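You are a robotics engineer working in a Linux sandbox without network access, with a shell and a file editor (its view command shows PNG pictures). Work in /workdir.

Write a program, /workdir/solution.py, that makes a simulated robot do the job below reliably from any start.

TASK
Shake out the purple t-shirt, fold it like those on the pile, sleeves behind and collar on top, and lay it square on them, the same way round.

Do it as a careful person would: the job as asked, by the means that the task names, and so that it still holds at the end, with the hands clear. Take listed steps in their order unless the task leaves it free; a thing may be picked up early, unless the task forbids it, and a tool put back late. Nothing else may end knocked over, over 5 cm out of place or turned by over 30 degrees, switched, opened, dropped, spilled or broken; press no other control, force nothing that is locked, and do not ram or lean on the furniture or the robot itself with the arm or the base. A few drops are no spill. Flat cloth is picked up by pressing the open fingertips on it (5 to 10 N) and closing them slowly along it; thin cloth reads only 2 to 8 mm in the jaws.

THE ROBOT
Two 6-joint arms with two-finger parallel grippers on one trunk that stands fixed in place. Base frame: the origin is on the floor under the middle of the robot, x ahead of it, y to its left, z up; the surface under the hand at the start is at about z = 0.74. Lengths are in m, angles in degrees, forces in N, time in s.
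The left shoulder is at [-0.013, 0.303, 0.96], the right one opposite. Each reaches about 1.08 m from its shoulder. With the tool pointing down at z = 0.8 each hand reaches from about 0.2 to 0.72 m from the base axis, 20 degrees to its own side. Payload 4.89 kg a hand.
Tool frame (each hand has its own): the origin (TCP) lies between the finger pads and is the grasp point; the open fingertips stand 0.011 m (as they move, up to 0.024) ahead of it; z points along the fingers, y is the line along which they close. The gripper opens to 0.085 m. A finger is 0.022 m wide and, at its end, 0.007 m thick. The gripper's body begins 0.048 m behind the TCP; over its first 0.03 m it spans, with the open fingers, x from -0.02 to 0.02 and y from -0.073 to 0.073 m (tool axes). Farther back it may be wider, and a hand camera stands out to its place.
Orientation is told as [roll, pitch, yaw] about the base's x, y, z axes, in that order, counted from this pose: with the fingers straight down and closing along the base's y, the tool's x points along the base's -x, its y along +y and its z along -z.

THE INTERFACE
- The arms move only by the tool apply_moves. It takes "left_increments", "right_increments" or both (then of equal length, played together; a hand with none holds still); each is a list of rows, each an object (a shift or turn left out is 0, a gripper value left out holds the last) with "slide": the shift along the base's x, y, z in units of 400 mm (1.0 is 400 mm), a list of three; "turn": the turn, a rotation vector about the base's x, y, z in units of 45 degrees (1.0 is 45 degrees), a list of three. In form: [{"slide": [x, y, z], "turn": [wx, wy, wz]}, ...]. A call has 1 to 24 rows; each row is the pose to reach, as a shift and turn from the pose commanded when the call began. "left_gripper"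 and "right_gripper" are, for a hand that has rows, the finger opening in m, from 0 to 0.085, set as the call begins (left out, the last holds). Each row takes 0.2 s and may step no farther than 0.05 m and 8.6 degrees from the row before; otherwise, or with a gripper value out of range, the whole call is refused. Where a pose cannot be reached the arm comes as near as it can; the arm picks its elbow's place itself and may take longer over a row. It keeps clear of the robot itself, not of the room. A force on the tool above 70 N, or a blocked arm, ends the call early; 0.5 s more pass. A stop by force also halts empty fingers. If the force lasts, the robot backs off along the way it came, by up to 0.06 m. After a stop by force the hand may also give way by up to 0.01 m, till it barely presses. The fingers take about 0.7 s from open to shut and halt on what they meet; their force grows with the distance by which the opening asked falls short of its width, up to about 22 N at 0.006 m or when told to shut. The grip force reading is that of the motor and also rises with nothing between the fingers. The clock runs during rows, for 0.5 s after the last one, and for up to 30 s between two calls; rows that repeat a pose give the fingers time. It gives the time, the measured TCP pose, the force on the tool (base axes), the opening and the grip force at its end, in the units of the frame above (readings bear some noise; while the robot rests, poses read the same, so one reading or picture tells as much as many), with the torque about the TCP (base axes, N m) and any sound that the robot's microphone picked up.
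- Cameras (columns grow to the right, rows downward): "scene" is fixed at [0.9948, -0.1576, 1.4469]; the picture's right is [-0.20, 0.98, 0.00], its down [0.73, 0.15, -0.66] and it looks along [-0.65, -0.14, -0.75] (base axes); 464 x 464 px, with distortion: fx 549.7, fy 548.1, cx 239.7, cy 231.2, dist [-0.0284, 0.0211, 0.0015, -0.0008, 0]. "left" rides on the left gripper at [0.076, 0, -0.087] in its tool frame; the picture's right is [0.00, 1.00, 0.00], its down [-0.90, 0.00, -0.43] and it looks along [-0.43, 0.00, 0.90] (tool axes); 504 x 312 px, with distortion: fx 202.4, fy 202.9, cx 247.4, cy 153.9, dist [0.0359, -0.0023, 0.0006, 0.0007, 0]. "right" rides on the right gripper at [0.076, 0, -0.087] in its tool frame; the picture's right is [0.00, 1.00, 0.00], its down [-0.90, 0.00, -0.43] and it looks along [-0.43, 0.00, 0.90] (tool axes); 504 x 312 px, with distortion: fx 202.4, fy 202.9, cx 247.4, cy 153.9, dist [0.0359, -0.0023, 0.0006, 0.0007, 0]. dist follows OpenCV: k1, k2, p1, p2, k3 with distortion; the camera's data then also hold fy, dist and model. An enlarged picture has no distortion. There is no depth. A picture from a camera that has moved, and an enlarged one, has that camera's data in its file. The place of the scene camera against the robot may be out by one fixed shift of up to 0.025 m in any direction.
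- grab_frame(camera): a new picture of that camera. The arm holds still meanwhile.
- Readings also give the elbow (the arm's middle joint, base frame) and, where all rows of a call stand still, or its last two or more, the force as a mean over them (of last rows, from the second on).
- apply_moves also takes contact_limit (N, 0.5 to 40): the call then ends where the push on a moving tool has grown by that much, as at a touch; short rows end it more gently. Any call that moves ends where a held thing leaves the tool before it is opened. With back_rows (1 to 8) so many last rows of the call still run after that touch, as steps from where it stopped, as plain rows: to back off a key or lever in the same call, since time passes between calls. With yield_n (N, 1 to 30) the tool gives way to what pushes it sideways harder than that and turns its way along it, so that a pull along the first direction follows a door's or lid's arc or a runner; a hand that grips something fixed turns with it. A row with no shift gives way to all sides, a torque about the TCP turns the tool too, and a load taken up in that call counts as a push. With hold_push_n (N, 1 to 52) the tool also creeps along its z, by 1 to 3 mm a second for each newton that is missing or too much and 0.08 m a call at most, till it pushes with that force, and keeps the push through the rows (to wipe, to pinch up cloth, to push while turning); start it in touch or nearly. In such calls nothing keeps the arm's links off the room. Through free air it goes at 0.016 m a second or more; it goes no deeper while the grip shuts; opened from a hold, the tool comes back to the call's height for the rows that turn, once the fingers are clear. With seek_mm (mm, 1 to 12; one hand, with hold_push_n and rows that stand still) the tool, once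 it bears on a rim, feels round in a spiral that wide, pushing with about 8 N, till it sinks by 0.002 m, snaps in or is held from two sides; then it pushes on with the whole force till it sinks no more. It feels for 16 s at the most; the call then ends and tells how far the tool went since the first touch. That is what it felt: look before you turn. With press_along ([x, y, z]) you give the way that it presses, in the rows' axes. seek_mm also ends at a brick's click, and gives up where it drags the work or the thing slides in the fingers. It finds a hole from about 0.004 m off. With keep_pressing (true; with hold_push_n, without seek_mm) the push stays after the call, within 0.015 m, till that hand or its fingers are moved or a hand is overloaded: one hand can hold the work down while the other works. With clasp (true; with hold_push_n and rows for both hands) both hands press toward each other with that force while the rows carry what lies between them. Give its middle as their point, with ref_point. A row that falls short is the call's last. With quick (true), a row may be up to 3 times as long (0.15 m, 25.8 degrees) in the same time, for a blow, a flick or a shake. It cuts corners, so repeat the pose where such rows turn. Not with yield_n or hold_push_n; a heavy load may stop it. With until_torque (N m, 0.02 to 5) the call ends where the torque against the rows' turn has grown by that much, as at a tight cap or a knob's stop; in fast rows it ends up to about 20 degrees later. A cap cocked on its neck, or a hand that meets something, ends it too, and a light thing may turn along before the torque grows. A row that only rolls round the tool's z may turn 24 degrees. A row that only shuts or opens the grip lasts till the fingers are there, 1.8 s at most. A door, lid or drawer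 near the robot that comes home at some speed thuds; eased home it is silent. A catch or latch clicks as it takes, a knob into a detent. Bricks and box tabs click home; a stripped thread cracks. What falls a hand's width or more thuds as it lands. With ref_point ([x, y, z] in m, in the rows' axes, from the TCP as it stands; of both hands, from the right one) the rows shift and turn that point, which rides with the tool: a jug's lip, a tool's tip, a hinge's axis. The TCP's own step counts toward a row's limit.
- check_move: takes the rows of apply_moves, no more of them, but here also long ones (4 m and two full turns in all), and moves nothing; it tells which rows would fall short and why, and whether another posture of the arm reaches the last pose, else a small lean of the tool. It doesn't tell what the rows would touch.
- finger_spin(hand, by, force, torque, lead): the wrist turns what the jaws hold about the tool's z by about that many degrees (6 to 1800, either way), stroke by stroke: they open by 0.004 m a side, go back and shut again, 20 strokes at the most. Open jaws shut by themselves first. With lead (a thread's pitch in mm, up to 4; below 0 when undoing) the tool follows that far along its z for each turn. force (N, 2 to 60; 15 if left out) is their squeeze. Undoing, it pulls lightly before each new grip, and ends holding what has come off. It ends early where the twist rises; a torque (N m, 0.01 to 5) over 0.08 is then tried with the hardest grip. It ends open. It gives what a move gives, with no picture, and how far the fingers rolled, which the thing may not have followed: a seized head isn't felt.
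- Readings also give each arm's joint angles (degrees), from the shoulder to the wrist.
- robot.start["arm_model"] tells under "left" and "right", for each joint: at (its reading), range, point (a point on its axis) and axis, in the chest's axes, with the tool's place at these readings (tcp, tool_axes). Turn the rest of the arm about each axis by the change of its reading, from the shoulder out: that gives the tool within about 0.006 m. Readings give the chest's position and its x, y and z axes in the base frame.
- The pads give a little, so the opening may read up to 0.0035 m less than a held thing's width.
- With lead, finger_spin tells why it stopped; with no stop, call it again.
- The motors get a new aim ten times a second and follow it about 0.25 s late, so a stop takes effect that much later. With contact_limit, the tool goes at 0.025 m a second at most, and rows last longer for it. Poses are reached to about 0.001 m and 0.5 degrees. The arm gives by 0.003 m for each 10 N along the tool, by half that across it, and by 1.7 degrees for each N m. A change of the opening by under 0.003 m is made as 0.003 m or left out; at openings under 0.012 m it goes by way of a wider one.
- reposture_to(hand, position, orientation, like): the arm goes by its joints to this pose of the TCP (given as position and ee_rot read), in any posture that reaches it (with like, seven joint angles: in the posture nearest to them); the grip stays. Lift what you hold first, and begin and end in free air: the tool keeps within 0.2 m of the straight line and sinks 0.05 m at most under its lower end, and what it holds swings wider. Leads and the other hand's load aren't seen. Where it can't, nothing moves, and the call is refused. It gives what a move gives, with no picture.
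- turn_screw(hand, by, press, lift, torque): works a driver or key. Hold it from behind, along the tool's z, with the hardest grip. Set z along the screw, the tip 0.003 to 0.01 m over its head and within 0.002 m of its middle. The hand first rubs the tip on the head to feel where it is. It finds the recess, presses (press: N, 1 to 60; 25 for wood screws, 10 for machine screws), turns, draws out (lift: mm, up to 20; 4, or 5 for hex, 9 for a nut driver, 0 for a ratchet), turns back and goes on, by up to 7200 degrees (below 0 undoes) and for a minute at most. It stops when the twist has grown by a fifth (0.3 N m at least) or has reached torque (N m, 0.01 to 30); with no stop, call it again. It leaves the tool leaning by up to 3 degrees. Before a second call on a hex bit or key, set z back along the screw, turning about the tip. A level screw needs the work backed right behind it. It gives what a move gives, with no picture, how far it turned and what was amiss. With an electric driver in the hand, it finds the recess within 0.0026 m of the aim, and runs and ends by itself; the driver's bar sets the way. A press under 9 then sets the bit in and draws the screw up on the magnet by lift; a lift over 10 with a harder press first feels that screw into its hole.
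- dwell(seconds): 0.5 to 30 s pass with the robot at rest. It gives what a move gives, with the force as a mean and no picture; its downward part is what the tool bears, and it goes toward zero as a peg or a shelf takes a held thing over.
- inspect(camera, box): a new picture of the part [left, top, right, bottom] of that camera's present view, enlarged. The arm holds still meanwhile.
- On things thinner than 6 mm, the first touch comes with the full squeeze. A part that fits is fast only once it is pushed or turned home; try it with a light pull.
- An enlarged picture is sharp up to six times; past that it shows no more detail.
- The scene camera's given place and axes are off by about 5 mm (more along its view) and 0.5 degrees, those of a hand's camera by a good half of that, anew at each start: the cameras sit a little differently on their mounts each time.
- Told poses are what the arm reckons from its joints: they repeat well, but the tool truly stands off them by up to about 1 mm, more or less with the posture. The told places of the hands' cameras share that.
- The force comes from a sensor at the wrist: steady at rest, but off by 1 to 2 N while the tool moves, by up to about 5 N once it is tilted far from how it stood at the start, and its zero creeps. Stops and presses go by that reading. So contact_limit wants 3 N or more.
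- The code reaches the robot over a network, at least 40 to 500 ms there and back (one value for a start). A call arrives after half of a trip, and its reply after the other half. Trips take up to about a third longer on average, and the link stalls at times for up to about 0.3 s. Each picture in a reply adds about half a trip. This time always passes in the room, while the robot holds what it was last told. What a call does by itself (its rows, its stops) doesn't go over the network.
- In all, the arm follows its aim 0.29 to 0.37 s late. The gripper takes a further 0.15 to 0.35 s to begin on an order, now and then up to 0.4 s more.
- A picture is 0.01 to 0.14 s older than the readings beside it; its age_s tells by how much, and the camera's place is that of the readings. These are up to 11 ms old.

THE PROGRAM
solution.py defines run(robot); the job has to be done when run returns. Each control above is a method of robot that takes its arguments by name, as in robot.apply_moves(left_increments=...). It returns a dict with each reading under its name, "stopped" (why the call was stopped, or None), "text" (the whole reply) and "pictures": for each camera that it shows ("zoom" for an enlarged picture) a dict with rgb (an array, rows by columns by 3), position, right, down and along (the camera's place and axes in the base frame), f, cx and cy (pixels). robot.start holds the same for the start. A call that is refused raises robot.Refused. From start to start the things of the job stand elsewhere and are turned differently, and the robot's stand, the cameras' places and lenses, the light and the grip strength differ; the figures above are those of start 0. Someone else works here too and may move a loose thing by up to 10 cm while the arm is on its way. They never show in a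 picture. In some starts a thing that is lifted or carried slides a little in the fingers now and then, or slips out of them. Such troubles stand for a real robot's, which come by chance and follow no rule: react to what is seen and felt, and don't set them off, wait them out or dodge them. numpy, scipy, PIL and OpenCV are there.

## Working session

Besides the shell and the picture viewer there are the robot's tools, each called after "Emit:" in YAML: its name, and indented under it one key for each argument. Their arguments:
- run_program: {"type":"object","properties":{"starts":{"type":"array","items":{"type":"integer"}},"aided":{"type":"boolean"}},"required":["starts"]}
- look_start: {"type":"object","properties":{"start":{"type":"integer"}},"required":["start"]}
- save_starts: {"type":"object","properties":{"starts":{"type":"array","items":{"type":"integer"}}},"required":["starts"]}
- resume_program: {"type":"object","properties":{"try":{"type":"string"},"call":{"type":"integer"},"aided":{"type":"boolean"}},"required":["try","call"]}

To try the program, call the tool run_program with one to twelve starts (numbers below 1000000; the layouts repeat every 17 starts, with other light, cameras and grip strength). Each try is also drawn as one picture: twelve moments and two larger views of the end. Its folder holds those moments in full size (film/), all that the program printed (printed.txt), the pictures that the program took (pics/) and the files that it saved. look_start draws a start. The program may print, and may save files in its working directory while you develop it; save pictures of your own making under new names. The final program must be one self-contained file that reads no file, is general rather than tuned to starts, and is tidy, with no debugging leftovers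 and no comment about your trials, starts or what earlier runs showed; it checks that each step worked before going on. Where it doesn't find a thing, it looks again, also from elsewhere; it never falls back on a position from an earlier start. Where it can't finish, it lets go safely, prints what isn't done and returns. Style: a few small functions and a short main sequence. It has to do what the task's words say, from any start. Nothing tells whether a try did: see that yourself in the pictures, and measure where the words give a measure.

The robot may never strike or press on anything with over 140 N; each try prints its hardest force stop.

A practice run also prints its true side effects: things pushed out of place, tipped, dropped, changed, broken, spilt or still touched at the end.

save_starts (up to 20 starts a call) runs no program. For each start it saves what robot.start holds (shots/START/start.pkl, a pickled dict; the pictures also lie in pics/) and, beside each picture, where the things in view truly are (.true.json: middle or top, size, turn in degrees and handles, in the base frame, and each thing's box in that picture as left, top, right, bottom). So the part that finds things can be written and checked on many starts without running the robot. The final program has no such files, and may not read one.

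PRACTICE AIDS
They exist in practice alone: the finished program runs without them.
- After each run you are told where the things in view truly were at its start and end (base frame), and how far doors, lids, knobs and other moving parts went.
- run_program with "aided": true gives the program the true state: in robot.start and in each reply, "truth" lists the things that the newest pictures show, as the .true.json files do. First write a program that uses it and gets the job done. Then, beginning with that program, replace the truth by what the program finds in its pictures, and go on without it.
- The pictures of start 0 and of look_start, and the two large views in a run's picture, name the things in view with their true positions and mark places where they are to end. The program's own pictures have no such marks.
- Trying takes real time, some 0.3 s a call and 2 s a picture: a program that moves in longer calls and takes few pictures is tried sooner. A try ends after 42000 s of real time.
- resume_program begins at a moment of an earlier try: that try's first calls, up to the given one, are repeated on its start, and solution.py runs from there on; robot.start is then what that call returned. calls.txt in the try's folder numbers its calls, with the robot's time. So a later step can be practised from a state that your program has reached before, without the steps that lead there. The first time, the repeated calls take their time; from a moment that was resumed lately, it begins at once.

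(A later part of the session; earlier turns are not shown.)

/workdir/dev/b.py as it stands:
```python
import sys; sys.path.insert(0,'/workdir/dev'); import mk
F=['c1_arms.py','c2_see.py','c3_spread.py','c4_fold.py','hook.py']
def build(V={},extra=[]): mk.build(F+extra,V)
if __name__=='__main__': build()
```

```bash
cd /workdir; ls; ls dev; wc -l dev/c*.py dev/hook.py dev/b.py; cat dev/c1_arms.py
```

```text
dev
pics
runs
shots
solution.py
start0
v
b.py
c1_arms.py
c2_see.py
c3_spread.py
c4_fold.py
col.py
e1.py
e2.py
e3.py
e4.py
e5.py
e6.py
e7.py
fitc.py
fitc2.py
fitc3.py
fitc4.py
geo.py
heaps.py
hook.py
lay.py
lib0.py
lib1.py
lib2.py
mk.py
mk5.py
mock0.py
mock1.py
mock2.py
mocks.sh
ov.py
ov2.py
t_hem.py
t_survey.py
tile.py
tops.py
vs.py
x1.py
  340 dev/c1_arms.py
  186 dev/c2_see.py
  241 dev/c3_spread.py
  156 dev/c4_fold.py
   11 dev/col.py
   78 dev/hook.py
    4 dev/b.py
 1016 total
"""Shakes out the purple t-shirt, folds it like those on the pile and lays it on them.

Points are (x, y) in the base frame and heights count from the table top. A hand's pose is
[x, y, height, lean x, lean y, yaw] of its fingertips; the lean is the way its top is tipped.
"""
import itertools
import re
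from types import SimpleNamespace

import cv2
import numpy as np
from scipy import ndimage, optimize
from scipy.spatial.transform import Rotation

TABLE = 0.74
TIP = 0.023
TRAVEL_HEIGHT = 0.16
SIDE = {"left": 1, "right": -1}
BASE = {hand: np.array([0.06, 0.42 * side, 0.96 - TABLE]) for hand, side in SIDE.items()}
PARK = {hand: np.array([0.44, 0.44 * side, 0.30, 0, 0, 0]) for hand, side in SIDE.items()}
DOWN = np.diag([-1.0, 1.0, -1.0])
CELL = 0.002
GRID = np.stack(np.meshgrid(np.arange(0, 1.4, CELL), np.arange(-1.1, 1.0, CELL), indexing="ij"), -1)

PILE_HEIGHT = 0.042
HALF_WIDTH, LENGTH = 0.161, 0.446


class Unfinished(Exception):
    """The job cannot go on."""


class Spoiled(Unfinished):
    """The shirt has to be shaken out anew."""


# ---------------------------------------------------------------- plane geometry

def norm(v):
    return np.linalg.norm(v, axis=-1)


def unit(v):
    return v / (norm(v)[..., None] + 1e-12)


def angle(v):
    return np.degrees(np.arctan2(v[..., 1], v[..., 0]))


def heading(degrees):
    return np.stack([np.cos(np.radians(degrees)), np.sin(np.radians(degrees))], -1)


def left_of(v):
    return np.stack([-v[..., 1], v[..., 0]], -1)


def wrap(degrees, period=360):
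    return (degrees + period / 2) % period - period / 2


def above(value, limit):
    return np.maximum(value - limit, 0)


def at(image, points):
    """Values of an image over GRID at these points."""
    index = np.rint((points[..., :2] - GRID[0, 0]) / CELL).astype(int)
    return image[index[..., 0].clip(0, image.shape[0] - 1), index[..., 1].clip(0, image.shape[1] - 1)]


def mirrored(points):
    return np.vstack([points, np.multiply(points, [-1, 1])])


class Frame:
    """Axes on the table: y runs along a direction, x to the left of it."""

    def __init__(self, origin, degrees):
        self.origin, self.angle = np.asarray(origin, float), float(degrees)
        self.y = heading(self.angle)
        self.x = left_of(self.y)

    def world(self, points):
        return self.origin + np.asarray(points) @ [self.x, self.y]

    def local(self, points):
        return (points - self.origin) @ np.transpose([self.x, self.y])


# ---------------------------------------------------------------- a model of the arms

BALLS = np.array([35, 50, 50, 55, 40, 60, 60, 50, 50, 60, 60, 60, 60, 60, 90, 90, 68, 68, 68, 85, 85]) / 1000
OWN_ARM_GAP = np.array([0.15, 0.17, 0.18, 0.19, 0.15, 0.19, 0.15])
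HULL = np.array([[a * x, b * y, z] for a in (1, -1) for b in (1, -1)
                 for x, y, z in ((0.012, 0.035, -0.035), (0.02, 0.06, -0.07), (0.04, 0.04, -0.12))]
                + [[0.10, y, z] for y in (0.025, -0.025) for z in (-0.095, -0.13)])
LEANS = np.array([p for p in itertools.product(np.arange(-66, 67, 6.0), repeat=2) if np.hypot(*p) <= 70])


def tool_axes(poses):
    poses = np.atleast_2d(poses)
    lean = Rotation.from_rotvec(np.c_[-poses[:, 4], poses[:, 3], np.zeros(len(poses))], degrees=True)
    return (lean * Rotation.from_euler("z", poses[:, 5:], degrees=True)).as_matrix() @ DOWN


def arm_at(hand, poses):
    """Centres of the BALLS that cover the arm, how far it is stretched, and its last joint's angle."""
    poses, side, base = np.atleast_2d(poses), SIDE[hand], BASE[hand]
    axes, tip = tool_axes(poses), poses[:, :3]
    x, z = axes[:, :, 0], axes[:, :, 2]
    wrist3 = tip - (TIP + 0.242) * z
    swing = angle(wrist3 - base) + side * np.degrees(np.arcsin(np.minimum(0.134 / norm((wrist3 - base)[:, :2]), 1)))
    across = np.c_[-left_of(heading(swing)), np.zeros(len(poses))]
    link = unit(np.cross(across, z))
    wrist2 = wrist3 - 0.1 * link
    wrist1 = wrist2 - 0.134 * side * across
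    span, ahead = norm(wrist1 - base), unit(wrist1 - base)
    foot = np.clip((0.425 ** 2 - 0.392 ** 2 + span ** 2) / (2 * span), 0, 0.425)[:, None]
    elbow = base + foot * ahead + np.sqrt(0.425 ** 2 - foot ** 2) * np.cross(across, ahead)
    balls = [tip - k * z for k in (0.04, 0.09, 0.145, 0.205)] + [tip - 0.11 * z + 0.076 * x, wrist3, wrist2]
    balls += [wrist3 - 0.035 * z, wrist2 - 0.035 * link, (wrist1 + wrist2) / 2]
    balls += [wrist1 + k * (elbow - wrist1) for k in np.linspace(0, 1, 5)]
    balls += [elbow + k * (base - elbow) + 0.138 * side * across for k in np.linspace(0, 1, 5)] + [base + 0 * tip]
    roll = np.degrees(np.arctan2((np.cross(x, link) * z).sum(1), -(x * link).sum(1)))
    rough = swing - poses[:, 5]
    return np.stack(balls, 1), span, rough + wrap(roll - rough)


def distances(a, b):
    return np.sqrt(above((a ** 2).sum(-1)[..., None] + (b ** 2).sum(-1)[..., None, :] - 2 * a @ b.swapaxes(-1, -2), 0))


def trouble(hand, poses, relief, other=None):
    """By how much each pose is out of reach or too near the room, the robot or the other arm's balls."""
    balls, span, roll = arm_at(hand, poses)
    hull = poses[:, None, :3] + np.einsum("nij,kj->nki", tool_axes(poses), HULL)
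    total = 2 * above(span, 0.80) + above(abs(roll), 166) / 500
    total += above(at(relief, hull) + 0.012, hull[..., 2]).max(1)
    total += above(at(relief, balls[:, 5:11]) + 0.08, balls[:, 5:11, 2]).max(1)
    total += above(OWN_ARM_GAP, distances(balls[:, :7], balls[:, 16:]).min(2)).max(1)
    total += above(0.15, norm(balls[:, :11, :2])).max(1)
    if other is not None:
        total += above(0.02 + BALLS[:, None] + BALLS, distances(balls, other)).max((1, 2))
    return total


def within_reach(hand, poses):
    poses = np.array(poses, float)
    poses[:, :2] -= 1.2 * above(arm_at(hand, poses)[1], 0.807)[:, None] * unit(poses[:, :2] - BASE[hand][:2])
    return poses


def lean_path(hand, closing, way, relief, other=None):
    """Poses along a way of [x, y, height, wished lean, turn]: the smoothest leans that keep out of trouble."""
    best = None
    swing = angle(way[0, :2] - BASE[hand][:2])
    for yaw in swing + wrap(closing + np.array([-90, 90]) - swing):
        leans = LEANS @ [heading(yaw), heading(yaw + 90)]
        poses = np.repeat(way[:, None], len(leans), 1)
        poses[..., 3:5], poses[..., 5] = leans, poses[..., 5] + yaw
        bad = np.array([trouble(hand, p, relief, None if other is None else other[i]) for i, p in enumerate(poses)])
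        cost = 6000 * bad + norm(leans - way[:, None, 3:5]) ** 2 / 60
        total, links = np.where(LEANS[:, 1] == 0, cost[0], np.inf), []
        for row in cost[1:]:
            step = total[:, None] + distances(leans, leans) ** 2 / 60
            links.append(step.argmin(0))
            total = step.min(0) + row
        chosen = [total.argmin()]
        for link in links[::-1]:
            chosen.insert(0, link[chosen[0]])
        index = np.arange(len(way)), chosen
        if best is None or total.min() + 0.02 * abs(yaw - swing) < best.cost:
            best = SimpleNamespace(cost=total.min() + 0.02 * abs(yaw - swing), poses=poses[index], trouble=bad[index].max())
    return best


def plan_paths(closings, ways, relief):
    """Paths for one hand or both, each planned in turn round the other."""
    paths = {}
    parked = [arm_at(hand, [PARK[hand]] * len(*ways.values()))[0] for hand in SIDE if hand not in ways]
    for hand in list(ways) * (2 * len(ways) - 1):
        others = parked + [arm_at(h, path.poses)[0] for h, path in paths.items() if h != hand]
        paths[hand] = lean_path(hand, closings[hand], np.array(ways[hand], float), relief, *others)
    return paths


def waypoint(point, height, lean=(0, 0), turn=0):
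    return [*point, height, *lean, turn]


def plan_pinch(hand, spot, inward, bite, relief):
    """The line along which to close the fingers at a spot: inward over the cloth's edge if the arm allows it."""
    turns = np.array([0, 20, -20, 40, -40, 65, -65, 90])
    leans = np.arange(-66, 67, 6.0)
    costs = []
    for closing in angle(inward) + turns:
        yaw = wrap(closing - 90 - angle(spot - BASE[hand][:2]), 180) + angle(spot - BASE[hand][:2])
        poses = np.array([waypoint(spot, 0, lean * heading(y), y) for y in (yaw, yaw - 180, yaw + 180) for lean in leans])
        costs.append((6000 * trouble(hand, poses, relief) + norm(poses[:, 3:5]) ** 2 / 200).min())
    closing = angle(inward) + turns[np.argmin(costs + abs(turns) / 4)]
    shift = heading(closing) * (heading(closing) @ inward) * bite / 2
    return SimpleNamespace(closing=closing, spot=spot, shift=shift, held=spot + shift, cost=min(costs + abs(turns) / 4))


def plan_carry(spots, routes, relief, bite=0.04):
    """The best way to pinch at spots [(point, inward)] and follow one of routes(hands, held points), or None."""
    best = None
    for hands in itertools.permutations(SIDE, len(spots)):
        pinches = {hand: plan_pinch(hand, *spot, bite, relief) for hand, spot in zip(hands, spots)}
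        if max(pinch.cost for pinch in pinches.values()) > 120:
            continue
        for extra, ways, *note in routes(hands, np.array([pinch.held for pinch in pinches.values()])):
            if best and extra > best.cost:
                break
            ways = {hand: [waypoint(pinches[hand].spot, 0)] + list(way) for hand, way in zip(hands, ways)}
            paths = plan_paths({hand: pinch.closing for hand, pinch in pinches.items()}, ways, relief)
            cost = extra + sum(paths[hand].cost + pinches[hand].cost for hand in hands)
            if max(path.trouble for path in paths.values()) < 0.015 and (best is None or cost < best.cost):
                best = SimpleNamespace(cost=cost, pinches=pinches, bite=bite, note=note,
                                       paths={hand: path.poses for hand, path in paths.items()})
    return best


# ---------------------------------------------------------------- moving the arms

class Arms:
    def __init__(self, robot):
        self.robot, self.reading = robot, robot.start
        self.yaw = {hand: robot.start[hand + "_ee_rot"][2] for hand in SIDE}

    def pose(self, hand):
        axes = Rotation.from_euler("xyz", self.reading[hand + "_ee_rot"], degrees=True).as_matrix() @ DOWN
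        tip = self.reading[hand + "_position"] + TIP * axes[:, 2] - [0, 0, TABLE]
        lean = -unit(axes[:2, 2]) * np.degrees(np.arccos(np.clip(-axes[2, 2], -1, 1)))
        yaw = angle((tool_axes(np.r_[tip, lean, 0])[0] @ DOWN).T @ axes[:, 1]) - 90
        return np.r_[tip, lean, self.yaw[hand] + wrap(yaw - self.yaw[hand])]

    def holding(self, hands):
        return all(0.0008 < self.reading[hand + "_gripper_width"] < 0.028 for hand in hands)

    def play(self, rows, opening=None, **options):
        """One call with rows of poses, the first being the present one; gives the number of rows that ran."""
        for hand, poses in rows.items():
            axes = tool_axes(poses)
            tcp = poses[:, :3] - TIP * axes[:, :, 2]
            turns = Rotation.from_matrix(axes @ axes[0].T).as_rotvec(degrees=True) / 45
            options[hand + "_increments"] = [{"slide": slide.tolist(), "turn": turn.tolist()}
                                             for slide, turn in zip((tcp[1:] - tcp[0]) / 0.4, turns[1:])]
            if opening is not None:
                options[hand + "_gripper"] = opening
        self.reading = self.robot.apply_moves(**options)
        short = re.search(r"(?:as the arm can:|stopped in) row (\d+)", self.reading["text"])
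        done = min(int(short[1]), len(poses) - 1) if short else len(poses) - 1
        self.yaw.update({hand: poses[done, 5] for hand, poses in rows.items()})
        return done

    def go(self, paths, step=0.045, wait=0, settle=1, **options):
        """Moves the hands together through their paths' poses; tells whether nothing stopped them."""
        goals = np.array([within_reach(hand, path) for hand, path in paths.items()]).swapaxes(0, 1)
        goals, turn = list(goals) + [goals[-1]] * settle, 20 if options.get("quick") else 7
        for _ in range(8):
            rows, reached = [np.array([self.pose(hand) for hand in paths])] * (1 + wait), []
            for goal in goals:
                change = goal - rows[-1]
                count = np.ceil(max(norm(change[:, :3]).max() / step, norm(change[:, 3:]).max() / turn, 1))
                rows += list(np.linspace(rows[-1], goal, int(count) + 1)[1:])
                reached.append(len(rows) - 1)
            done = self.play(dict(zip(paths, np.swapaxes(rows[:25], 0, 1))), **options)
            skipped = done < len(rows[1:25])
            goals, wait = [goal for goal, row in zip(goals, reached) if row > done][skipped and done not in reached:], 0
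            if self.reading["stopped"] or not goals:
                break
        return not self.reading["stopped"]

    def miss(self, goals):
        return max(norm(self.pose(hand)[:3] - goal[:3]) for hand, goal in goals.items())

    def travel(self, goals, opening=None):
        """Takes empty hands to their goals, clear of the table; a hand without a goal parks."""
        def raised(pose):
            return np.r_[pose[:2], max(pose[2], TRAVEL_HEIGHT), pose[3:]]

        for attempt in range(3):
            parking = {hand: PARK[hand] for hand in SIDE if hand not in goals or attempt == 2}
            parking = {hand: goal for hand, goal in parking.items() if self.miss({hand: goal}) > 0.03}
            for group in filter(None, (parking, goals)):
                paths = {hand: [raised(self.pose(hand)), raised(goal), goal] for hand, goal in group.items()}
                self.go(paths, step=0.11, settle=2, quick=True, opening=opening)
            if self.miss({**PARK, **goals}) < 0.03 and (not goals or self.miss(goals) < 0.008):
                return True
        return False

    def press(self, poses, opening, thickness, force):
        """Sets the open fingertips down on cloth that lies up to this high."""
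        def over(pose, height):
            return pose + [0, 0, height + 0.011 * np.sin(np.radians(norm(pose[3:5]))), 0, 0, 0]

        if not self.travel({hand: over(pose, thickness + 0.07) for hand, pose in poses.items()}, opening):
            return False
        if not self.go({hand: [over(pose, thickness + 0.006)] for hand, pose in poses.items()}, step=0.035, settle=0):
            return False
        return self.go({hand: [self.pose(hand)] for hand in poses}, settle=2 + int(min(thickness, 0.02) / 0.006),
                       hold_push_n=force, press_along=[0, 0, -1])

    def pinch(self, plan, thickness, force):
        if not self.press({hand: path[0] for hand, path in plan.paths.items()}, plan.bite, thickness, force):
            return False
        paths = {hand: self.pose(hand) + np.outer([0.5, 1], np.r_[pinch.shift, 0, 0, 0, 0])
                 for hand, pinch in plan.pinches.items()}
        self.go(paths, opening=0, hold_push_n=force, press_along=[0, 0, -1])
        return self.holding(paths)

    def release(self, plan, stroke):
        """Opens the fingers and rises, first stroking the pinched fold flat along their closing line."""
        paths = {}
        for hand, path in plan.paths.items():
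            along = heading(plan.pinches[hand].closing + path[-1, 5] - path[0, 5])
            paths[hand] = self.pose(hand) + [np.r_[stroke * along, rise, 0, 0, 0] for rise in (0.006, 0.08)]
        self.go(paths, step=0.03, wait=2, settle=0, opening=0.03)

    def carry(self, plan, thickness=0.0, force=7, stroke=0.0, shake_at=None):
        """Pinches, follows the plan and lets go; tells whether the cloth was held all the way."""
        def follow(index, **options):
            return self.go({hand: path[index] for hand, path in plan.paths.items()}, **options)

        if plan is None:
            return False
        held = self.pinch(plan, thickness, force)
        if held and shake_at:
            held = (follow(slice(1, shake_at + 1), settle=0)
                    and follow(shake_at + np.array([1, 1, 0, 0, 1, 1, 0, 0]), step=0.14, settle=0, quick=True)
                    and follow(slice(shake_at + 2, None)))
        elif held:
            held = follow(slice(1, None), step=0.035)
        if not held and max(self.pose(hand)[2] for hand in plan.paths) > 0.17:
            follow(slice(-2, None))
        self.release(plan, stroke * held)
        return held
```

```bash
cd /workdir; cat dev/c2_see.py; cat dev/hook.py; cat dev/b.py
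```

```text
# ---------------------------------------------------------------- seeing

def overhead(picture, height):
    """A picture redrawn over GRID as if all in it lay at this height, with the table's colour made white."""
    ray = np.dstack([GRID, np.full(GRID.shape[:2], TABLE + height)]) - picture["position"]
    depth = np.maximum(ray @ picture["along"], 1e-3)
    x, y = np.clip(ray @ picture["right"] / depth, -2, 2), np.clip(ray @ picture["down"] / depth, -2, 2)
    k1, k2, p1, p2, k3 = picture.get("dist", np.zeros(5))
    r2 = x * x + y * y
    radial = 1 + r2 * (k1 + r2 * (k2 + r2 * k3))
    column = picture["f"] * (x * radial + 2 * p1 * x * y + p2 * (r2 + 2 * x * x)) + picture["cx"]
    row = picture.get("fy", picture["f"]) * (y * radial + p1 * (r2 + 2 * y * y) + 2 * p2 * x * y) + picture["cy"]
    rgb = np.asarray(picture["rgb"], np.float32)
    inside = (r2 < 4) & (column > 1) & (row > 1) & (column < rgb.shape[1] - 2) & (row < rgb.shape[0] - 2)
    seen = inside & ((y < 0.13) | (abs(x) < 0.30) & (y < 0.62))
    light = rgb[rgb.sum(2) >= np.percentile(rgb.sum(2), 75)]
    rgb = cv2.remap(rgb / np.median(light, 0), column.astype(np.float32), row.astype(np.float32), cv2.INTER_LINEAR)
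    red, green, blue = cv2.GaussianBlur(rgb * inside[..., None], (0, 0), 0.8).transpose(2, 0, 1)
    total = red + green + blue + 0.2
    return SimpleNamespace(
        seen=seen, light=np.log(total),
        purple=((blue - green) / total > 0.075) & (blue > red),
        pink=((red - green) / total > 0.075) & (blue > green) & (red > blue),
        orange=((red - blue) / total > 0.13) & (green > blue))


def largest(mask):
    labels, _ = ndimage.label(mask)
    return labels == 1 + np.argmax(np.bincount(labels.ravel(), minlength=2)[1:])


def grown(mask, reach):
    return cv2.distanceTransform(np.uint8(~mask), cv2.DIST_L2, 5) * CELL <= reach


def garment(view, colour):
    """The largest patch of a colour together with its orange print, or None."""
    core = largest(~grown(~grown(colour, 0.003), 0.005))
    core = grown(core, 0.003)
    if core.sum() * CELL ** 2 < 0.005:
        return None
    hull = cv2.fillConvexPoly(np.zeros(core.shape, np.uint8), cv2.convexHull(cv2.findNonZero(np.uint8(core))), 1) > 0
    emblem = view.orange & grown(hull, 0.006)
    mask = core | grown(emblem, 0.012) & ~grown(~grown(core | emblem, 0.012), 0.012)
    mask = ndimage.binary_fill_holes(largest(mask))
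    edge = max(cv2.findContours(np.uint8(mask), cv2.RETR_EXTERNAL, cv2.CHAIN_APPROX_NONE)[0], key=len)
    corners = cv2.approxPolyDP(edge, 2.5, True)[:, 0]
    outside, inside = (cv2.distanceTransform(np.uint8(m), cv2.DIST_L2, 5) for m in (~mask, mask))
    return SimpleNamespace(
        view=view, mask=mask, points=GRID[mask], emblem=GRID[emblem & mask], area=mask.sum() * CELL ** 2,
        outline=GRID[edge[:, 0, 1], edge[:, 0, 0]], corners=GRID[corners[:, 1], corners[:, 0]],
        gap=CELL * np.where(mask, 0.5 - inside, outside - 0.5), whole=view.seen[grown(mask, 0.008)].all())


def photograph(arms, centre, facing=None, height=0.48):
    """A picture of the table round a point, from the hand that is nearest to it."""
    hand = min(SIDE, key=lambda h: norm(centre - BASE[h][:2]))
    out = unit(centre - BASE[hand][:2])
    ahead = out if facing is None else facing
    poses = np.array([waypoint(centre - 0.05 * ahead - back * out, height, 5 * ahead - 100 * back * out,
                               angle(out) + wrap(angle(ahead) - angle(out))) for back in np.arange(0, 0.4, 0.01)])
    arms.travel({hand: poses[np.argmin(trouble(hand, poses, np.zeros((1, 1))))]}, opening=0.085)
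    return arms.robot.grab_frame(camera=hand)["pictures"][hand]


def find(arms, colour, centre, level, height=0.48):
    """The garment of this colour, seen whole. Looks again from elsewhere where it is cut off or missing."""
    places = [centre + offset for offset in ([0, 0.3], [0, -0.3], [0.2, 0], [-0.2, 0])]
    cloth, facing = None, None
    for attempt in range(7):
        view = overhead(photograph(arms, centre, facing, height), level)
        cloth = garment(view, getattr(view, colour) & view.seen)
        if cloth and (cloth.whole or attempt >= 2):
            return cloth
        if cloth:
            centre, size, turn = cv2.minAreaRect(np.float32(cloth.outline))
            centre, height = np.array(centre), height + 0.04
            out = angle(centre - min(BASE.values(), key=lambda base: norm(centre - base[:2]))[:2])
            facing = heading(out + wrap(turn + 90 * (size[0] > size[1]) - out, 180))
        elif places:
            centre = places.pop(0)
    raise Unfinished(f"the {colour} shirt was not found")


def rectangle(cloth):
    """The frame at the middle of a folded shirt, y toward its collar (away from its print), and its size."""
    def bounds(degrees):
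        return np.percentile(Frame([0, 0], degrees).local(cloth.points[::3]), [1.5, 98.5], axis=0)

    turn = min(np.arange(0, 90, 1.0), key=lambda degrees: np.ptp(bounds(degrees), axis=0).prod())
    centre = Frame([0, 0], turn).world(bounds(turn).mean(0))
    if len(cloth.emblem) > 100:
        away = angle(centre - cloth.emblem.mean(0))
        turn = away + wrap(turn - away, 90)
    return Frame(centre, turn), np.ptp(bounds(turn), axis=0) / 0.97


# ---------------------------------------------------------------- the table and what stands on it

def table_edge(view, centre):
    """The table's frame: origin on its front edge, y inward. The edge is the strongest step down in brightness."""
    clear = view.seen & ~grown(view.purple | view.pink, 0.015)
    inward = angle(centre) + np.arange(-70, 70, 1.0)
    depths, along = np.arange(0.04, 0.5, 0.004), np.arange(-0.28, 0.281, 0.01)
    ahead = heading(inward)[:, None, None]
    lines = centre - depths[:, None, None] * ahead + along[:, None] * left_of(ahead)
    near, far = lines - 0.006 * ahead, lines + 0.006 * ahead
    step = np.clip(at(view.light, far) - at(view.light, near), -0.4, 0.4) * at(clear, near) * at(clear, far)
    i, j = np.unravel_index(step.mean(2).argmax(), step.shape[:2])
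    return Frame(centre - depths[j] * heading(inward[i]), inward[i])


def wall_depth(view, frame):
    """How far in the table meets the wall: a dark seam along it."""
    depths, along = np.arange(0.45, 0.9, 0.004), np.arange(-0.35, 0.351, 0.01)
    lines = frame.world(np.stack(np.broadcast_arrays(along, depths[:, None]), -1))
    sides = [lines - 0.02 * frame.y, lines + 0.02 * frame.y]
    dip = np.minimum(*[at(view.light, side) for side in sides]) - at(view.light, lines)
    return depths[(np.clip(dip, -0.05, 0.05) * at(view.seen, sides[0]) * at(view.seen, sides[1])).sum(1).argmax()]


def find_tub(picture, where):
    """The cells under the washing tub, found by its thin bright rim."""
    view = overhead(picture, 0.083)
    light = cv2.GaussianBlur(view.light, (0, 0), 1.0)
    ridge = np.max([light - np.maximum(np.roll(light, step, (0, 1)), np.roll(light, np.negative(step), (0, 1)))
                    for step in ((5, 0), (0, 5), (4, 4), (4, -4))], axis=0)
    ridge = np.float32(np.clip(ridge, 0, 0.06) * (where & ~grown(~view.seen, 0.015)))[::2, ::2]
    patch = np.stack(np.meshgrid(*[np.arange(-46, 47) * 2 * CELL] * 2, indexing="ij"), -1)

    def beyond_rim(frame, points):
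        corner = abs(frame.local(points)) - [0.098, 0.093]
        return norm(above(corner, 0)) + np.minimum(corner.max(-1), 0) - 0.032

    best = (0.018, None)
    for degrees in range(0, 180, 3):
        rim = np.float32(abs(beyond_rim(Frame([0, 0], degrees), patch)) < 0.003)
        score = cv2.filter2D(ridge, -1, rim / rim.sum(), borderType=cv2.BORDER_CONSTANT)
        if score.max() > best[0]:
            best = score.max(), Frame(GRID[::2, ::2][np.unravel_index(score.argmax(), score.shape)], degrees)
    return best[0], beyond_rim(best[1], GRID) < 0.008 if best[1] else np.zeros(GRID.shape[:2], bool)


class Table:
    """relief: the height of what stands at each cell; crowding: how far a cell lies outside the free top."""

    def __init__(self, arms):
        views = [overhead(picture, 0.03) for picture in arms.robot.start["pictures"].values()]
        near = (norm(GRID) > 0.35) & (norm(GRID) < 1.1)
        heap = max((largest(view.purple & near) for view in views), key=np.sum)
        shirt = find(arms, "purple", GRID[heap].mean(0) if heap.any() else np.array([0.65, 0]), 0.01)
        self.shirt_at = shirt.points.mean(0)
        self.frame = table_edge(shirt.view, self.shirt_at)
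        self.read([photograph(arms, self.frame.world([across, 0.28]), self.frame.y) for across in (0.22, 0, -0.22)])
        self.find_pile(arms)

    def read(self, pictures):
        views = [overhead(picture, 0) for picture in pictures]
        across, depth = self.frame.local(GRID).transpose(2, 0, 1)
        wall = np.median([wall_depth(view, self.frame) for view in views])
        self.top = (depth > 0) & (depth < wall) & (abs(across) < 0.65)
        seen = np.any([view.seen for view in views], axis=0)
        shirt = grown(np.any([largest(view.purple) for view in views], axis=0), 0.02)
        pink = np.any([view.pink & view.seen for view in views], axis=0) & self.top & (depth > 0.02) & ~shirt
        pile = largest(~grown(~pink, 0.014))
        self.pile_at = GRID[pile].mean(0) if pile.any() else self.frame.origin
        self.fixed = np.where(depth > 0, 0.0, np.where(GRID[..., 0] < 0.2, 0.06, -0.3))
        self.fixed[self.top & (~seen & (depth > 0.2) | grown(pink & ~grown(pile, 0.08), 0.015))] = 0.06
        plain = self.top & (depth > 0.03) & ~grown(pink, 0.025) & ~shirt
        self.fixed[max((find_tub(picture, plain) for picture in pictures), key=lambda tub: tub[0])[1]] = 0.09
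        self.fixed[(depth > wall - 0.02) | (across > 0.58) & (depth > -0.1)] = 1.0
        self.top &= (abs(across) < 0.45) & (depth > 0.025)

    def find_pile(self, arms):
        self.set_pile(find(arms, "pink", self.pile_at, PILE_HEIGHT - 0.012, height=0.36))

    def set_pile(self, cloth):
        self.pile, self.pile_size = rectangle(cloth)
        self.pile_at = self.pile.origin
        under = (abs(self.pile.local(GRID)) < self.pile_size / 2 + 0.006).all(-1)
        self.relief = np.where(under, PILE_HEIGHT, self.fixed)
        free = self.top & ~grown(self.relief > 0, 0.025) & ~grown(self.relief > 0.05, 0.035) & ~grown(self.relief > 0.5, 0.07)
        self.crowding = cv2.distanceTransform(np.uint8(~free), cv2.DIST_L2, 5) * CELL
        self.spots = GRID[::8, ::8][self.crowding[::8, ::8] < 0.02]


# ================= development hook
import sys, time, traceback
V = dict(order=[["hem", "sleeve"], ["sleeve"], ["hem"], ["sleeve"], ["hem"]], reach=0.045, top=0.06, near_first=1, turn_cost=0.25,
         hem_in=[1, 0], hem_inset=[0.012, 0.012], hem_bite=0.04, hem_stroke=0.03, half_travel=0.39, half_z=0.038, half_bite=0.04,
         half_depth=0.015, half_x=0.066, half_stroke=0.04, stack_stroke=0.03, cap=400)
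_log = open("log.txt", "w"); _S = SimpleNamespace(k=0, arms=None, pic=None, truth=None, tag="", cpu=time.process_time())
def _r(x): return np.round(np.asarray(x, float), 3).tolist()
def say(*a):
    print(f"{_S.arms.reading['clock']:6.1f}" if _S.arms else "", *a, file=_log, flush=True)
class _Robot:
    def __init__(s, r): s.r, s.start, s.n, s.Refused = r, r.start, 0, r.Refused
    def apply_moves(s, **a):
        out = s.r.apply_moves(**a); s.n += 1
        if out["stopped"]: say("   STOP", s.n, str(out["stopped"])[:150])
        for l in out.get("text", "").split("\n"):
            if "as far as" in l or "short" in l: say("   SHORT", s.n, l[:220])
        f = max(np.linalg.norm(out[h + "_ft_force"]) for h in SIDE)
        if f > 20: say("   FORCE", s.n, round(f))
        if out["clock"] > V["cap"]: V["cap"] = 1e9; raise Unfinished("cap")
        return out
    def grab_frame(s, **a):
        out = s.r.grab_frame(**a); s.n += 1; _S.pic = out["pictures"][a["camera"]]; _S.truth = out.get("truth"); return out
def _ortho(p, c, z, half=.33, res=.0015, frame=None):
    g = np.stack(np.meshgrid(np.arange(half, -half, -res), np.arange(half, -half, -res)), -1)
    ray = np.dstack([Frame(c, frame or 0).world(g), np.full(g.shape[:2], TABLE + z)]) - p["position"]
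    d = np.maximum(ray @ p["along"], 1e-3); x, y = ray @ p["right"] / d, ray @ p["down"] / d
    k1, k2, p1, p2, k3 = p.get("dist", np.zeros(5)); r2 = np.minimum(x * x + y * y, 4); q = 1 + r2 * (k1 + r2 * k2)
    return cv2.remap(np.ascontiguousarray(p["rgb"]), np.float32(p["f"] * x * q + p["cx"]), np.float32(p.get("fy", p["f"]) * y * q + p["cy"]), cv2.INTER_CUBIC)[..., ::-1]
def _wrap(name, after=None, owner=None):
    f = getattr(owner, name) if owner else globals()[name]
    def g(*a, **k):
        if name in _TAGS: _S.tag = _TAGS[name]; say(name, "call", _S.arms.robot.n)
        out = f(*a, **k)
        if after: after(out, *a, **k)
        return out
    setattr(owner, name, g) if owner else globals().__setitem__(name, g)
_TAGS = dict(draw_out="draw", lay_by_tips="tips", lay_by_hem="hem", fold_sides="side", fold_in_half="half", plan_staging="staged", plan_stacking="placed")
def _found(c, arms, colour, centre, level, height=None):
    if colour == "purple":
        _S.k += 1; cv2.imwrite(f"v{_S.k:02d}_{_S.tag}.png", _ortho(_S.pic, c.points.mean(0), level))
    t = [t for t in _S.truth or [] if colour in t["name"] and "shirt" in t["name"]]
    say("  see", colour, _S.k, "call", arms.robot.n, _r(c.points.mean(0)), "area", round(c.area, 4), "emblem", round(len(c.emblem) * .04), "whole", c.whole, *[{k: v for k, v in x.items() if k not in ("name", "box")} for x in t[:1]])
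    if colour == "purple" and _S.tag in ("placed", "staged", "half"):
        cv2.imwrite(f"w{_S.k:02d}_{_S.tag}.png", _ortho(_S.pic, _S.table.pile.origin if _S.tag == "placed" else c.points.mean(0), level, .18, .0008, _S.table.pile.angle))
def _plan(p, spots, *a, **k):
    if any(f.name == "sequel" for f in traceback.extract_stack()): return
    cpu = time.process_time(); _S.cpu, d = cpu, cpu - _S.cpu
    say("  plan", _r([s[0] for s in spots]), p and (round(p.cost), [(_r(n.origin), round(n.angle)) for n in p.note]), "cpu", round(d, 1))
    for h, path in (p.paths.items() if p else []):
        say("     ", h, "closing", round(p.pinches[h].closing), "from", _r(path[0]), "to", _r(path[-1]), "leans", np.round(norm(path[:, 3:5])).astype(int).tolist())
def _pinched(ok, arms, plan, *a):
    say("  pinch", ok, *[(h, arms.reading[h + "_gripper_width"], _r((arms.pose(h) - plan.paths[h][0])[:3]), _r(arms.reading[h + "_ft_force"])) for h in plan.paths])
_release = Arms.release
def _rel(self, plan, *a, **k):
    say("  release", *[(h, self.reading[h + "_gripper_width"], _r((self.pose(h) - p[-1])[:3])) for h, p in plan.paths.items()]); return _release(self, plan, *a, **k)
Arms.release = _rel
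for _n in _TAGS: _wrap(_n)
_wrap("find", _found); _wrap("plan_carry", _plan); _wrap("pinch", _pinched, Arms)
_wrap("travel", lambda ok, arms, goals, *a, **k: ok or say("   TRAVEL FAILED", {h: (_r(g), _r(arms.pose(h))) for h, g in goals.items()}), Arms)
_wrap("find_hem", lambda o, c: say("  hem", o[0] and (_r(o[0].origin), round(o[0].angle)), round(o[1], 4)))
_wrap("flat_frame", lambda o, c, h: say("  flat", o and (_r(o.origin), round(o.angle)), _r(np.ptp(h.local(c.outline), axis=0))))
_wrap("rectangle", lambda o, c: say("  rect", _r(o[0].origin), round(o[0].angle, 1), _r(o[1]), "extent", _r([o[0].local(c.outline).min(0), o[0].local(c.outline).max(0)])))
_wrap("flap_spot", lambda o, c, f, s, z: o[1] > .02 and say("  flap", s, z, _r(o[0]), round(o[1], 3)))
_wrap("follow", lambda o, *a: say("  frame", _r(o[1].origin), round(o[1].angle, 1)))
_wrap("set_pile", lambda o, t, c: setattr(_S, "table", t), Table)
_init = Arms.__init__
def _ini(self, robot): _init(self, robot); _S.arms = self
Arms.__init__ = _ini
_run = run
def run(robot):
    sc = robot.start["pictures"]["scene"]
    V.update(VARIANTS.get(str(round(float(sc["f"]) + float(sc["position"][0]), 3)), {})); say(V)
    try: _run(_Robot(robot))
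    except Exception:
        say(traceback.format_exc()); print("CRASH", traceback.format_exc()[-300:])
    say("end")
import sys; sys.path.insert(0,'/workdir/dev'); import mk
F=['c1_arms.py','c2_see.py','c3_spread.py','c4_fold.py','hook.py']
def build(V={},extra=[]): mk.build(F+extra,V)
if __name__=='__main__': build()
```

```bash
cd /workdir; cat dev/c3_spread.py
```

```text
# ---------------------------------------------------------------- the shape of a t-shirt
# In a shirt's frame the origin is the middle of the hem and y points to the collar.

def polyline(*corners, spacing=0.015):
    return np.vstack([np.linspace(a, b, max(2, int(norm(np.subtract(b, a)) / spacing))) for a, b in zip(corners, corners[1:])])


HEM = polyline((-0.14, 0), (0.14, 0))
HEM_END = np.vstack([HEM, mirrored(polyline((HALF_WIDTH, 0.02), (HALF_WIDTH, 0.11)))])
FLANK = polyline((HALF_WIDTH, 0.02), (HALF_WIDTH, 0.22))
SHOULDERS = mirrored(polyline((0, 0.43), (0.03, 0.435), (0.052, 0.445), (0.075, 0.433), (0.125, 0.406), spacing=0.008))


def gaps(cloth, frame, shape):
    """How far each point of a shape lies outside the cloth."""
    return ndimage.map_coordinates(cloth.gap, ((frame.world(shape) - GRID[0, 0]) / CELL).T, order=1, mode="nearest")


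def fit(cloth, frame, shape):
    """The frame near this one in which the shape lies best on the cloth's outline."""
    def moved(change):
        return Frame(frame.origin + change[:2], frame.angle + 300 * change[2])

    best = optimize.least_squares(lambda change: np.r_[gaps(cloth, moved(change), shape), 0.15 * change],
                                  np.zeros(3), loss="soft_l1", f_scale=0.003, x_scale=0.01)
    return moved(best.x)


def find_hem(cloth):
    """The frame of the likeliest hem, a straight edge of the shirt's width between square corners, and its misfit."""
    def misfit(frame):
        hollow = above(gaps(cloth, frame, HEM_END * [0.8, 0.8] + [0, 0.03]), 0)
        x, y = frame.local(cloth.outline).T
        stray = above(abs(x[y < 0.1]).max(initial=0), 0.19) + above(-y.min(), 0.03)
        return np.minimum(abs(gaps(cloth, frame, HEM_END)), 0.03).mean() + hollow.mean() + 0.2 * stray

    guesses = [Frame((a + b) / 2, angle(b - a) + 90) for a, b in itertools.permutations(cloth.corners, 2)
               if 0.22 < norm(b - a) < 0.36]
    frames = [fit(cloth, frame, HEM_END) for frame in sorted(guesses, key=misfit)[:5]]
    return min(((frame, misfit(frame)) for frame in frames), key=lambda found: found[1], default=(None, 1))


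def flat_frame(cloth, hem):
    """The shirt's frame if it lies flat and open, with both sleeves out; else None. The hem may be turned a little."""
    x, y = hem.local(cloth.outline).T
    short = LENGTH - y[abs(x) < 0.08].max()
    body = np.vstack([mirrored(FLANK[:-3]), HEM, SHOULDERS - [0, short]])
    frame = fit(cloth, hem, body)
    misfit = abs(gaps(cloth, frame, body))
    sleeves = min(x[y > 0.2].max(initial=0), -x[y > 0.2].min(initial=0))
    return frame if abs(short) < 0.045 and misfit.mean() < 0.006 and np.percentile(misfit, 95) < 0.018 and sleeves > 0.175 else None


def tip_spot(cloth, tip, depth=0.016):
    """Where to pinch a tip of the outline, and the direction into the cloth."""
    inward = unit(cloth.points[norm(cloth.points - tip) < 0.05].mean(0) - tip)
    return tip + depth * inward, inward


def hem_corner(cloth, frame, side):
    points = frame.local(cloth.outline)
    points = points[points[:, 1] < 0.12]
    return points[np.argmax(points @ [side, -1])]


# ---------------------------------------------------------------- shaking out

def strain(hand, points, height):
    """A rough cost of having this hand at these points."""
    away, other = norm(points - BASE[hand][:2]), norm(points - BASE[hand][:2] * [1, -1])
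    reach = np.hypot(away, height - BASE[hand][2])
    return 100 * above(reach, 0.85) + 3000 * above(reach, 1.05) + 500 * above(0.33, away) + 500 * above(0.47, other)


def line_turn(left, right):
    """How far the line from the right hand to the left one is turned from the arms' most open stance."""
    middle = (left + right) / 2
    return wrap(angle(left - right) - angle(unit(BASE["left"][:2] - middle) - unit(BASE["right"][:2] - middle)))


def pair_strain(left, right, height=0):
    crossing = abs(line_turn(left, right))
    return strain("left", left, height) + strain("right", right, height) + 0.1 * above(crossing, 45) + 3 * above(crossing, 85)


def either_way(first, second):
    return np.minimum(pair_strain(first, second), pair_strain(second, first))


def placements(table, footprint, cost):
    """For each direction, the frame on the free top that costs least: [(cost, frame)], best first."""
    found = []
    for degrees in np.arange(0, 360, 10) + table.frame.angle:
        frame = Frame([0, 0], degrees)

        def where(point):
            return table.spots + frame.world(point)

        crowding = at(table.crowding, table.spots[:, None] + frame.world(footprint))
        costs = 1500 * crowding.max(1) + 3000 * crowding.mean(1) + cost(where, degrees)
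        costs += 30 * norm(where(footprint.mean(0)) - table.frame.world([-0.04, 0.26]))
        found.append((costs.min(), Frame(table.spots[costs.argmin()], degrees)))
    return sorted(found, key=lambda option: option[0])


def lay_ways(held, frame, offsets, drop, turn=0):
    """Ways that lift the held points till the cloth hangs free, shake it, and lay it down along the frame's y."""
    top, start = drop + 0.03, frame.world([0, 1.08 * drop])
    middle = held.mean(0)
    ways = []
    for point, offset in zip(held, offsets):
        arm = angle(point - middle)
        radius = np.linspace(0.95 * norm(point - middle), 0.92 * abs(offset), 4)
        way = [waypoint(middle + radius[0] * heading(arm), 0.13)]
        way += [waypoint(middle + k / 3 * (start - middle) + radius[k] * heading(arm + k / 3 * turn),
                         top * share, turn=k / 3 * turn) for k, share in ((1, 0.7), (2, 0.95), (3, 1))]
        way += [waypoint(way[-1][:2], top + 0.09, turn=turn)]
        way += [waypoint(frame.world([taut * offset, short * drop]), 0.012 + high * drop, turn=turn)
                for short, high, taut in ((1.08, 1.03, 0.94), (0.82, 0.64, 0.97), (0.49, 0.26, 0.98), (0.2, 0.06, 1), (0, 0, 1))]
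        ways.append(way)
    return ways


def draw_out(arms, table, cloth):
    """Lifts the shirt by a tip and lays it down in a line, so that its farthest corner shows at the other end."""
    def routes(hands, held):
        def cost(where, _):
            near, far = where([0, 0]), where([0, 0.48])
            inland = table.frame.local(where([0, 0.3]))[:, 1]
            return strain(hands[0], near, 0) + strain(hands[0], where([0, 0.54]), 0.6) + either_way(near, far) + 2000 * above(0.19, inland)

        for extra, frame in placements(table, mirrored(polyline((0.03, -0.02), (0.11, 0.25), (0.08, 0.48), spacing=0.06)), cost)[:3]:
            yield extra, lay_ways(held, frame, [0], 0.5), frame

    tips = cloth.outline[::4]
    slimness = np.array([-np.sum(norm(cloth.points[::4] - tip) < 0.06) / 700 for tip in tips])
    score = slimness + 1.5 * norm(tips - cloth.points.mean(0)) - 5 * at(table.crowding, tips) + 0.01 * RANDOM.normal(size=len(tips))
    for _ in range(4):
        tip = tips[score.argmax()]
        plan = plan_carry([tip_spot(cloth, tip)], routes, table.relief)
        if plan:
            return lay(arms, table, plan, 0.5, thickness=0.012)
        score[norm(tips - tip) < 0.06] = -np.inf


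def plan_two_handed(table, spots, drop, footprint, half=None, sides=(1, -1), extra_cost=None, sequel=None, bite=0.04):
    """Lays the cloth from two spots; side +1 puts the first spot on the left of the frame's y."""
    def routes(hands, held):
        reach = half(held) if half else 0.49 * norm(held[0] - held[1])
        first = SIDE[hands[0]]
        options = []
        for side in sides:
            x = side * first * reach

            def cost(where, degrees):
                total = pair_strain(where([x, 0]), where([-x, 0]))
                total += pair_strain(where([x, 1.08 * drop]), where([-x, 1.08 * drop]), drop + 0.1)
                return total + (extra_cost(where, degrees) if extra_cost else 0)

            options += [(extra + (sequel(frame) if sequel else 0), frame, side)
                        for extra, frame in placements(table, footprint(reach), cost)[:6 if sequel else 3]]
        for extra, frame, side in sorted(options, key=lambda option: option[0])[:3]:
            offsets = [side * reach, -side * reach]
            turn = line_turn(*frame.world([[offsets[0], 0], [offsets[1], 0]])[::first]) - line_turn(*held[::first])
            turn += wrap(angle(side * frame.x) - angle(held[0] - held[1]) - turn)
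            yield extra, lay_ways(held, frame, offsets, drop, turn), frame

    return plan_carry(spots, routes, table.relief, bite)


def lay(arms, table, plan, drop, thickness, stroke=0.0):
    """Carries out a lay; gives the frame along which the cloth was laid, or None."""
    if plan and arms.carry(plan, thickness, stroke=stroke, shake_at=4):
        table.shirt_at = plan.note[0].world([0, drop / 2])
        return plan.note[0]


def lay_by_tips(arms, table, cloth, laid):
    """Hangs the shirt from the tip that hung lowest and the one farthest from it."""
    def footprint(half):
        return mirrored(polyline((0, -0.02), (half + 0.02, -0.02), (half * 0.8, 0.33), (0, 0.36), spacing=0.07))

    first = cloth.corners[np.argmax(laid.local(cloth.corners)[:, 1])]
    second = cloth.corners[np.argmax(norm(cloth.corners - first))]
    if norm(second - first) > 0.3:
        spots = [tip_spot(cloth, first), tip_spot(cloth, second)]
        return lay(arms, table, plan_two_handed(table, spots, 0.34, footprint), 0.3, thickness=0.008, stroke=-0.03)


def lay_by_hem(arms, table, cloth, hem, face_up):
    """Hangs the shirt from the corners of its hem and lays it on its face where both hands can fold it."""
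    def half(held):
        return HALF_WIDTH - 0.002 - np.mean(abs(hem.local(held)[:, 0] - corners[:, 0]))

    def footprint(_):
        return mirrored(polyline((0, -0.025), (0.175, -0.025), (0.175, 0.2), (0.225, 0.32), (0.07, 0.425), (0, 0.425), spacing=0.06))

    def folding(where, degrees):
        halving = np.min([sum(pair_strain(where([x, y]), where([-x, y])) for y in (0, 0.39)) for x in (0.07, -0.07)], 0)
        sides = sum(np.minimum(either_way(where([0.15 * side, 0]), where([0.21 * side, 0.32])), 30) for side in (1, -1))
        return halving + sides + V["turn_cost"] * above(abs(wrap(degrees + 180 - table.pile.angle)), 25)

    def sequel(laid):
        frame = Frame(laid.world([0, -0.015]), laid.angle)
        halving = plan_half_fold(table, frame, [[0.066, 0.42], [-0.066, 0.42]])
        sides = [plan_side_fold(table, frame, side, [[0.149, 0.012], [0.205, 0.32]]) for side in (1, -1)]
        return (0.3 * halving.cost if halving else 400) + sum(min(0.3 * plan.cost, 100) if plan else 100 for plan in sides)

    corners = np.array([hem_corner(cloth, hem, side) for side in (1, -1)])
    inward = unit(np.array(V["hem_in"], float))
    spots = [(hem.world(corner + np.multiply(V["hem_inset"], [-side, 1])), hem.world(inward * [-side, 1]) - hem.origin)
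             for corner, side in zip(corners, (1, -1))]
    plan = plan_two_handed(table, spots, 0.44, footprint, half, [-1 if face_up else 1], folding, sequel, V["hem_bite"])
    return lay(arms, table, plan, 0.42, thickness=0.004, stroke=V["hem_stroke"] * (1 if face_up and not inward[0] else -1))


def shake_out(arms, table):
    """Lays the shirt down again and again till it lies flat on its face; gives what is seen then, and its frame."""
    laid, history = None, []
    for _ in range(16):
        cloth = find(arms, "purple", table.shirt_at, 0.006)
        table.shirt_at = cloth.points.mean(0)
        hem, misfit = find_hem(cloth)
        flat = flat_frame(cloth, hem) if misfit < 0.009 else None
        face_up = len(cloth.emblem) * CELL ** 2 > 0.0025
        if flat and not face_up and history[-1:] == ["hem"]:
            return cloth, flat
        tangled = history[-1:] == ["tips"] and cloth.area < 0.055 or history[-3:] == ["tips"] * 3
        if misfit < 0.009 and (flat or history[-2:] != ["hem"] * 2) and history[-4:] != ["hem"] * 4:
            step, laid = "hem", lay_by_hem(arms, table, cloth, hem, face_up)
        elif laid and not tangled:
            step, laid = "tips", lay_by_tips(arms, table, cloth, laid)
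        else:
            step, laid = "draw", draw_out(arms, table, cloth)
        history.append(step)
    raise Unfinished("the shirt could not be spread flat")


RANDOM = np.random.default_rng(0)
```

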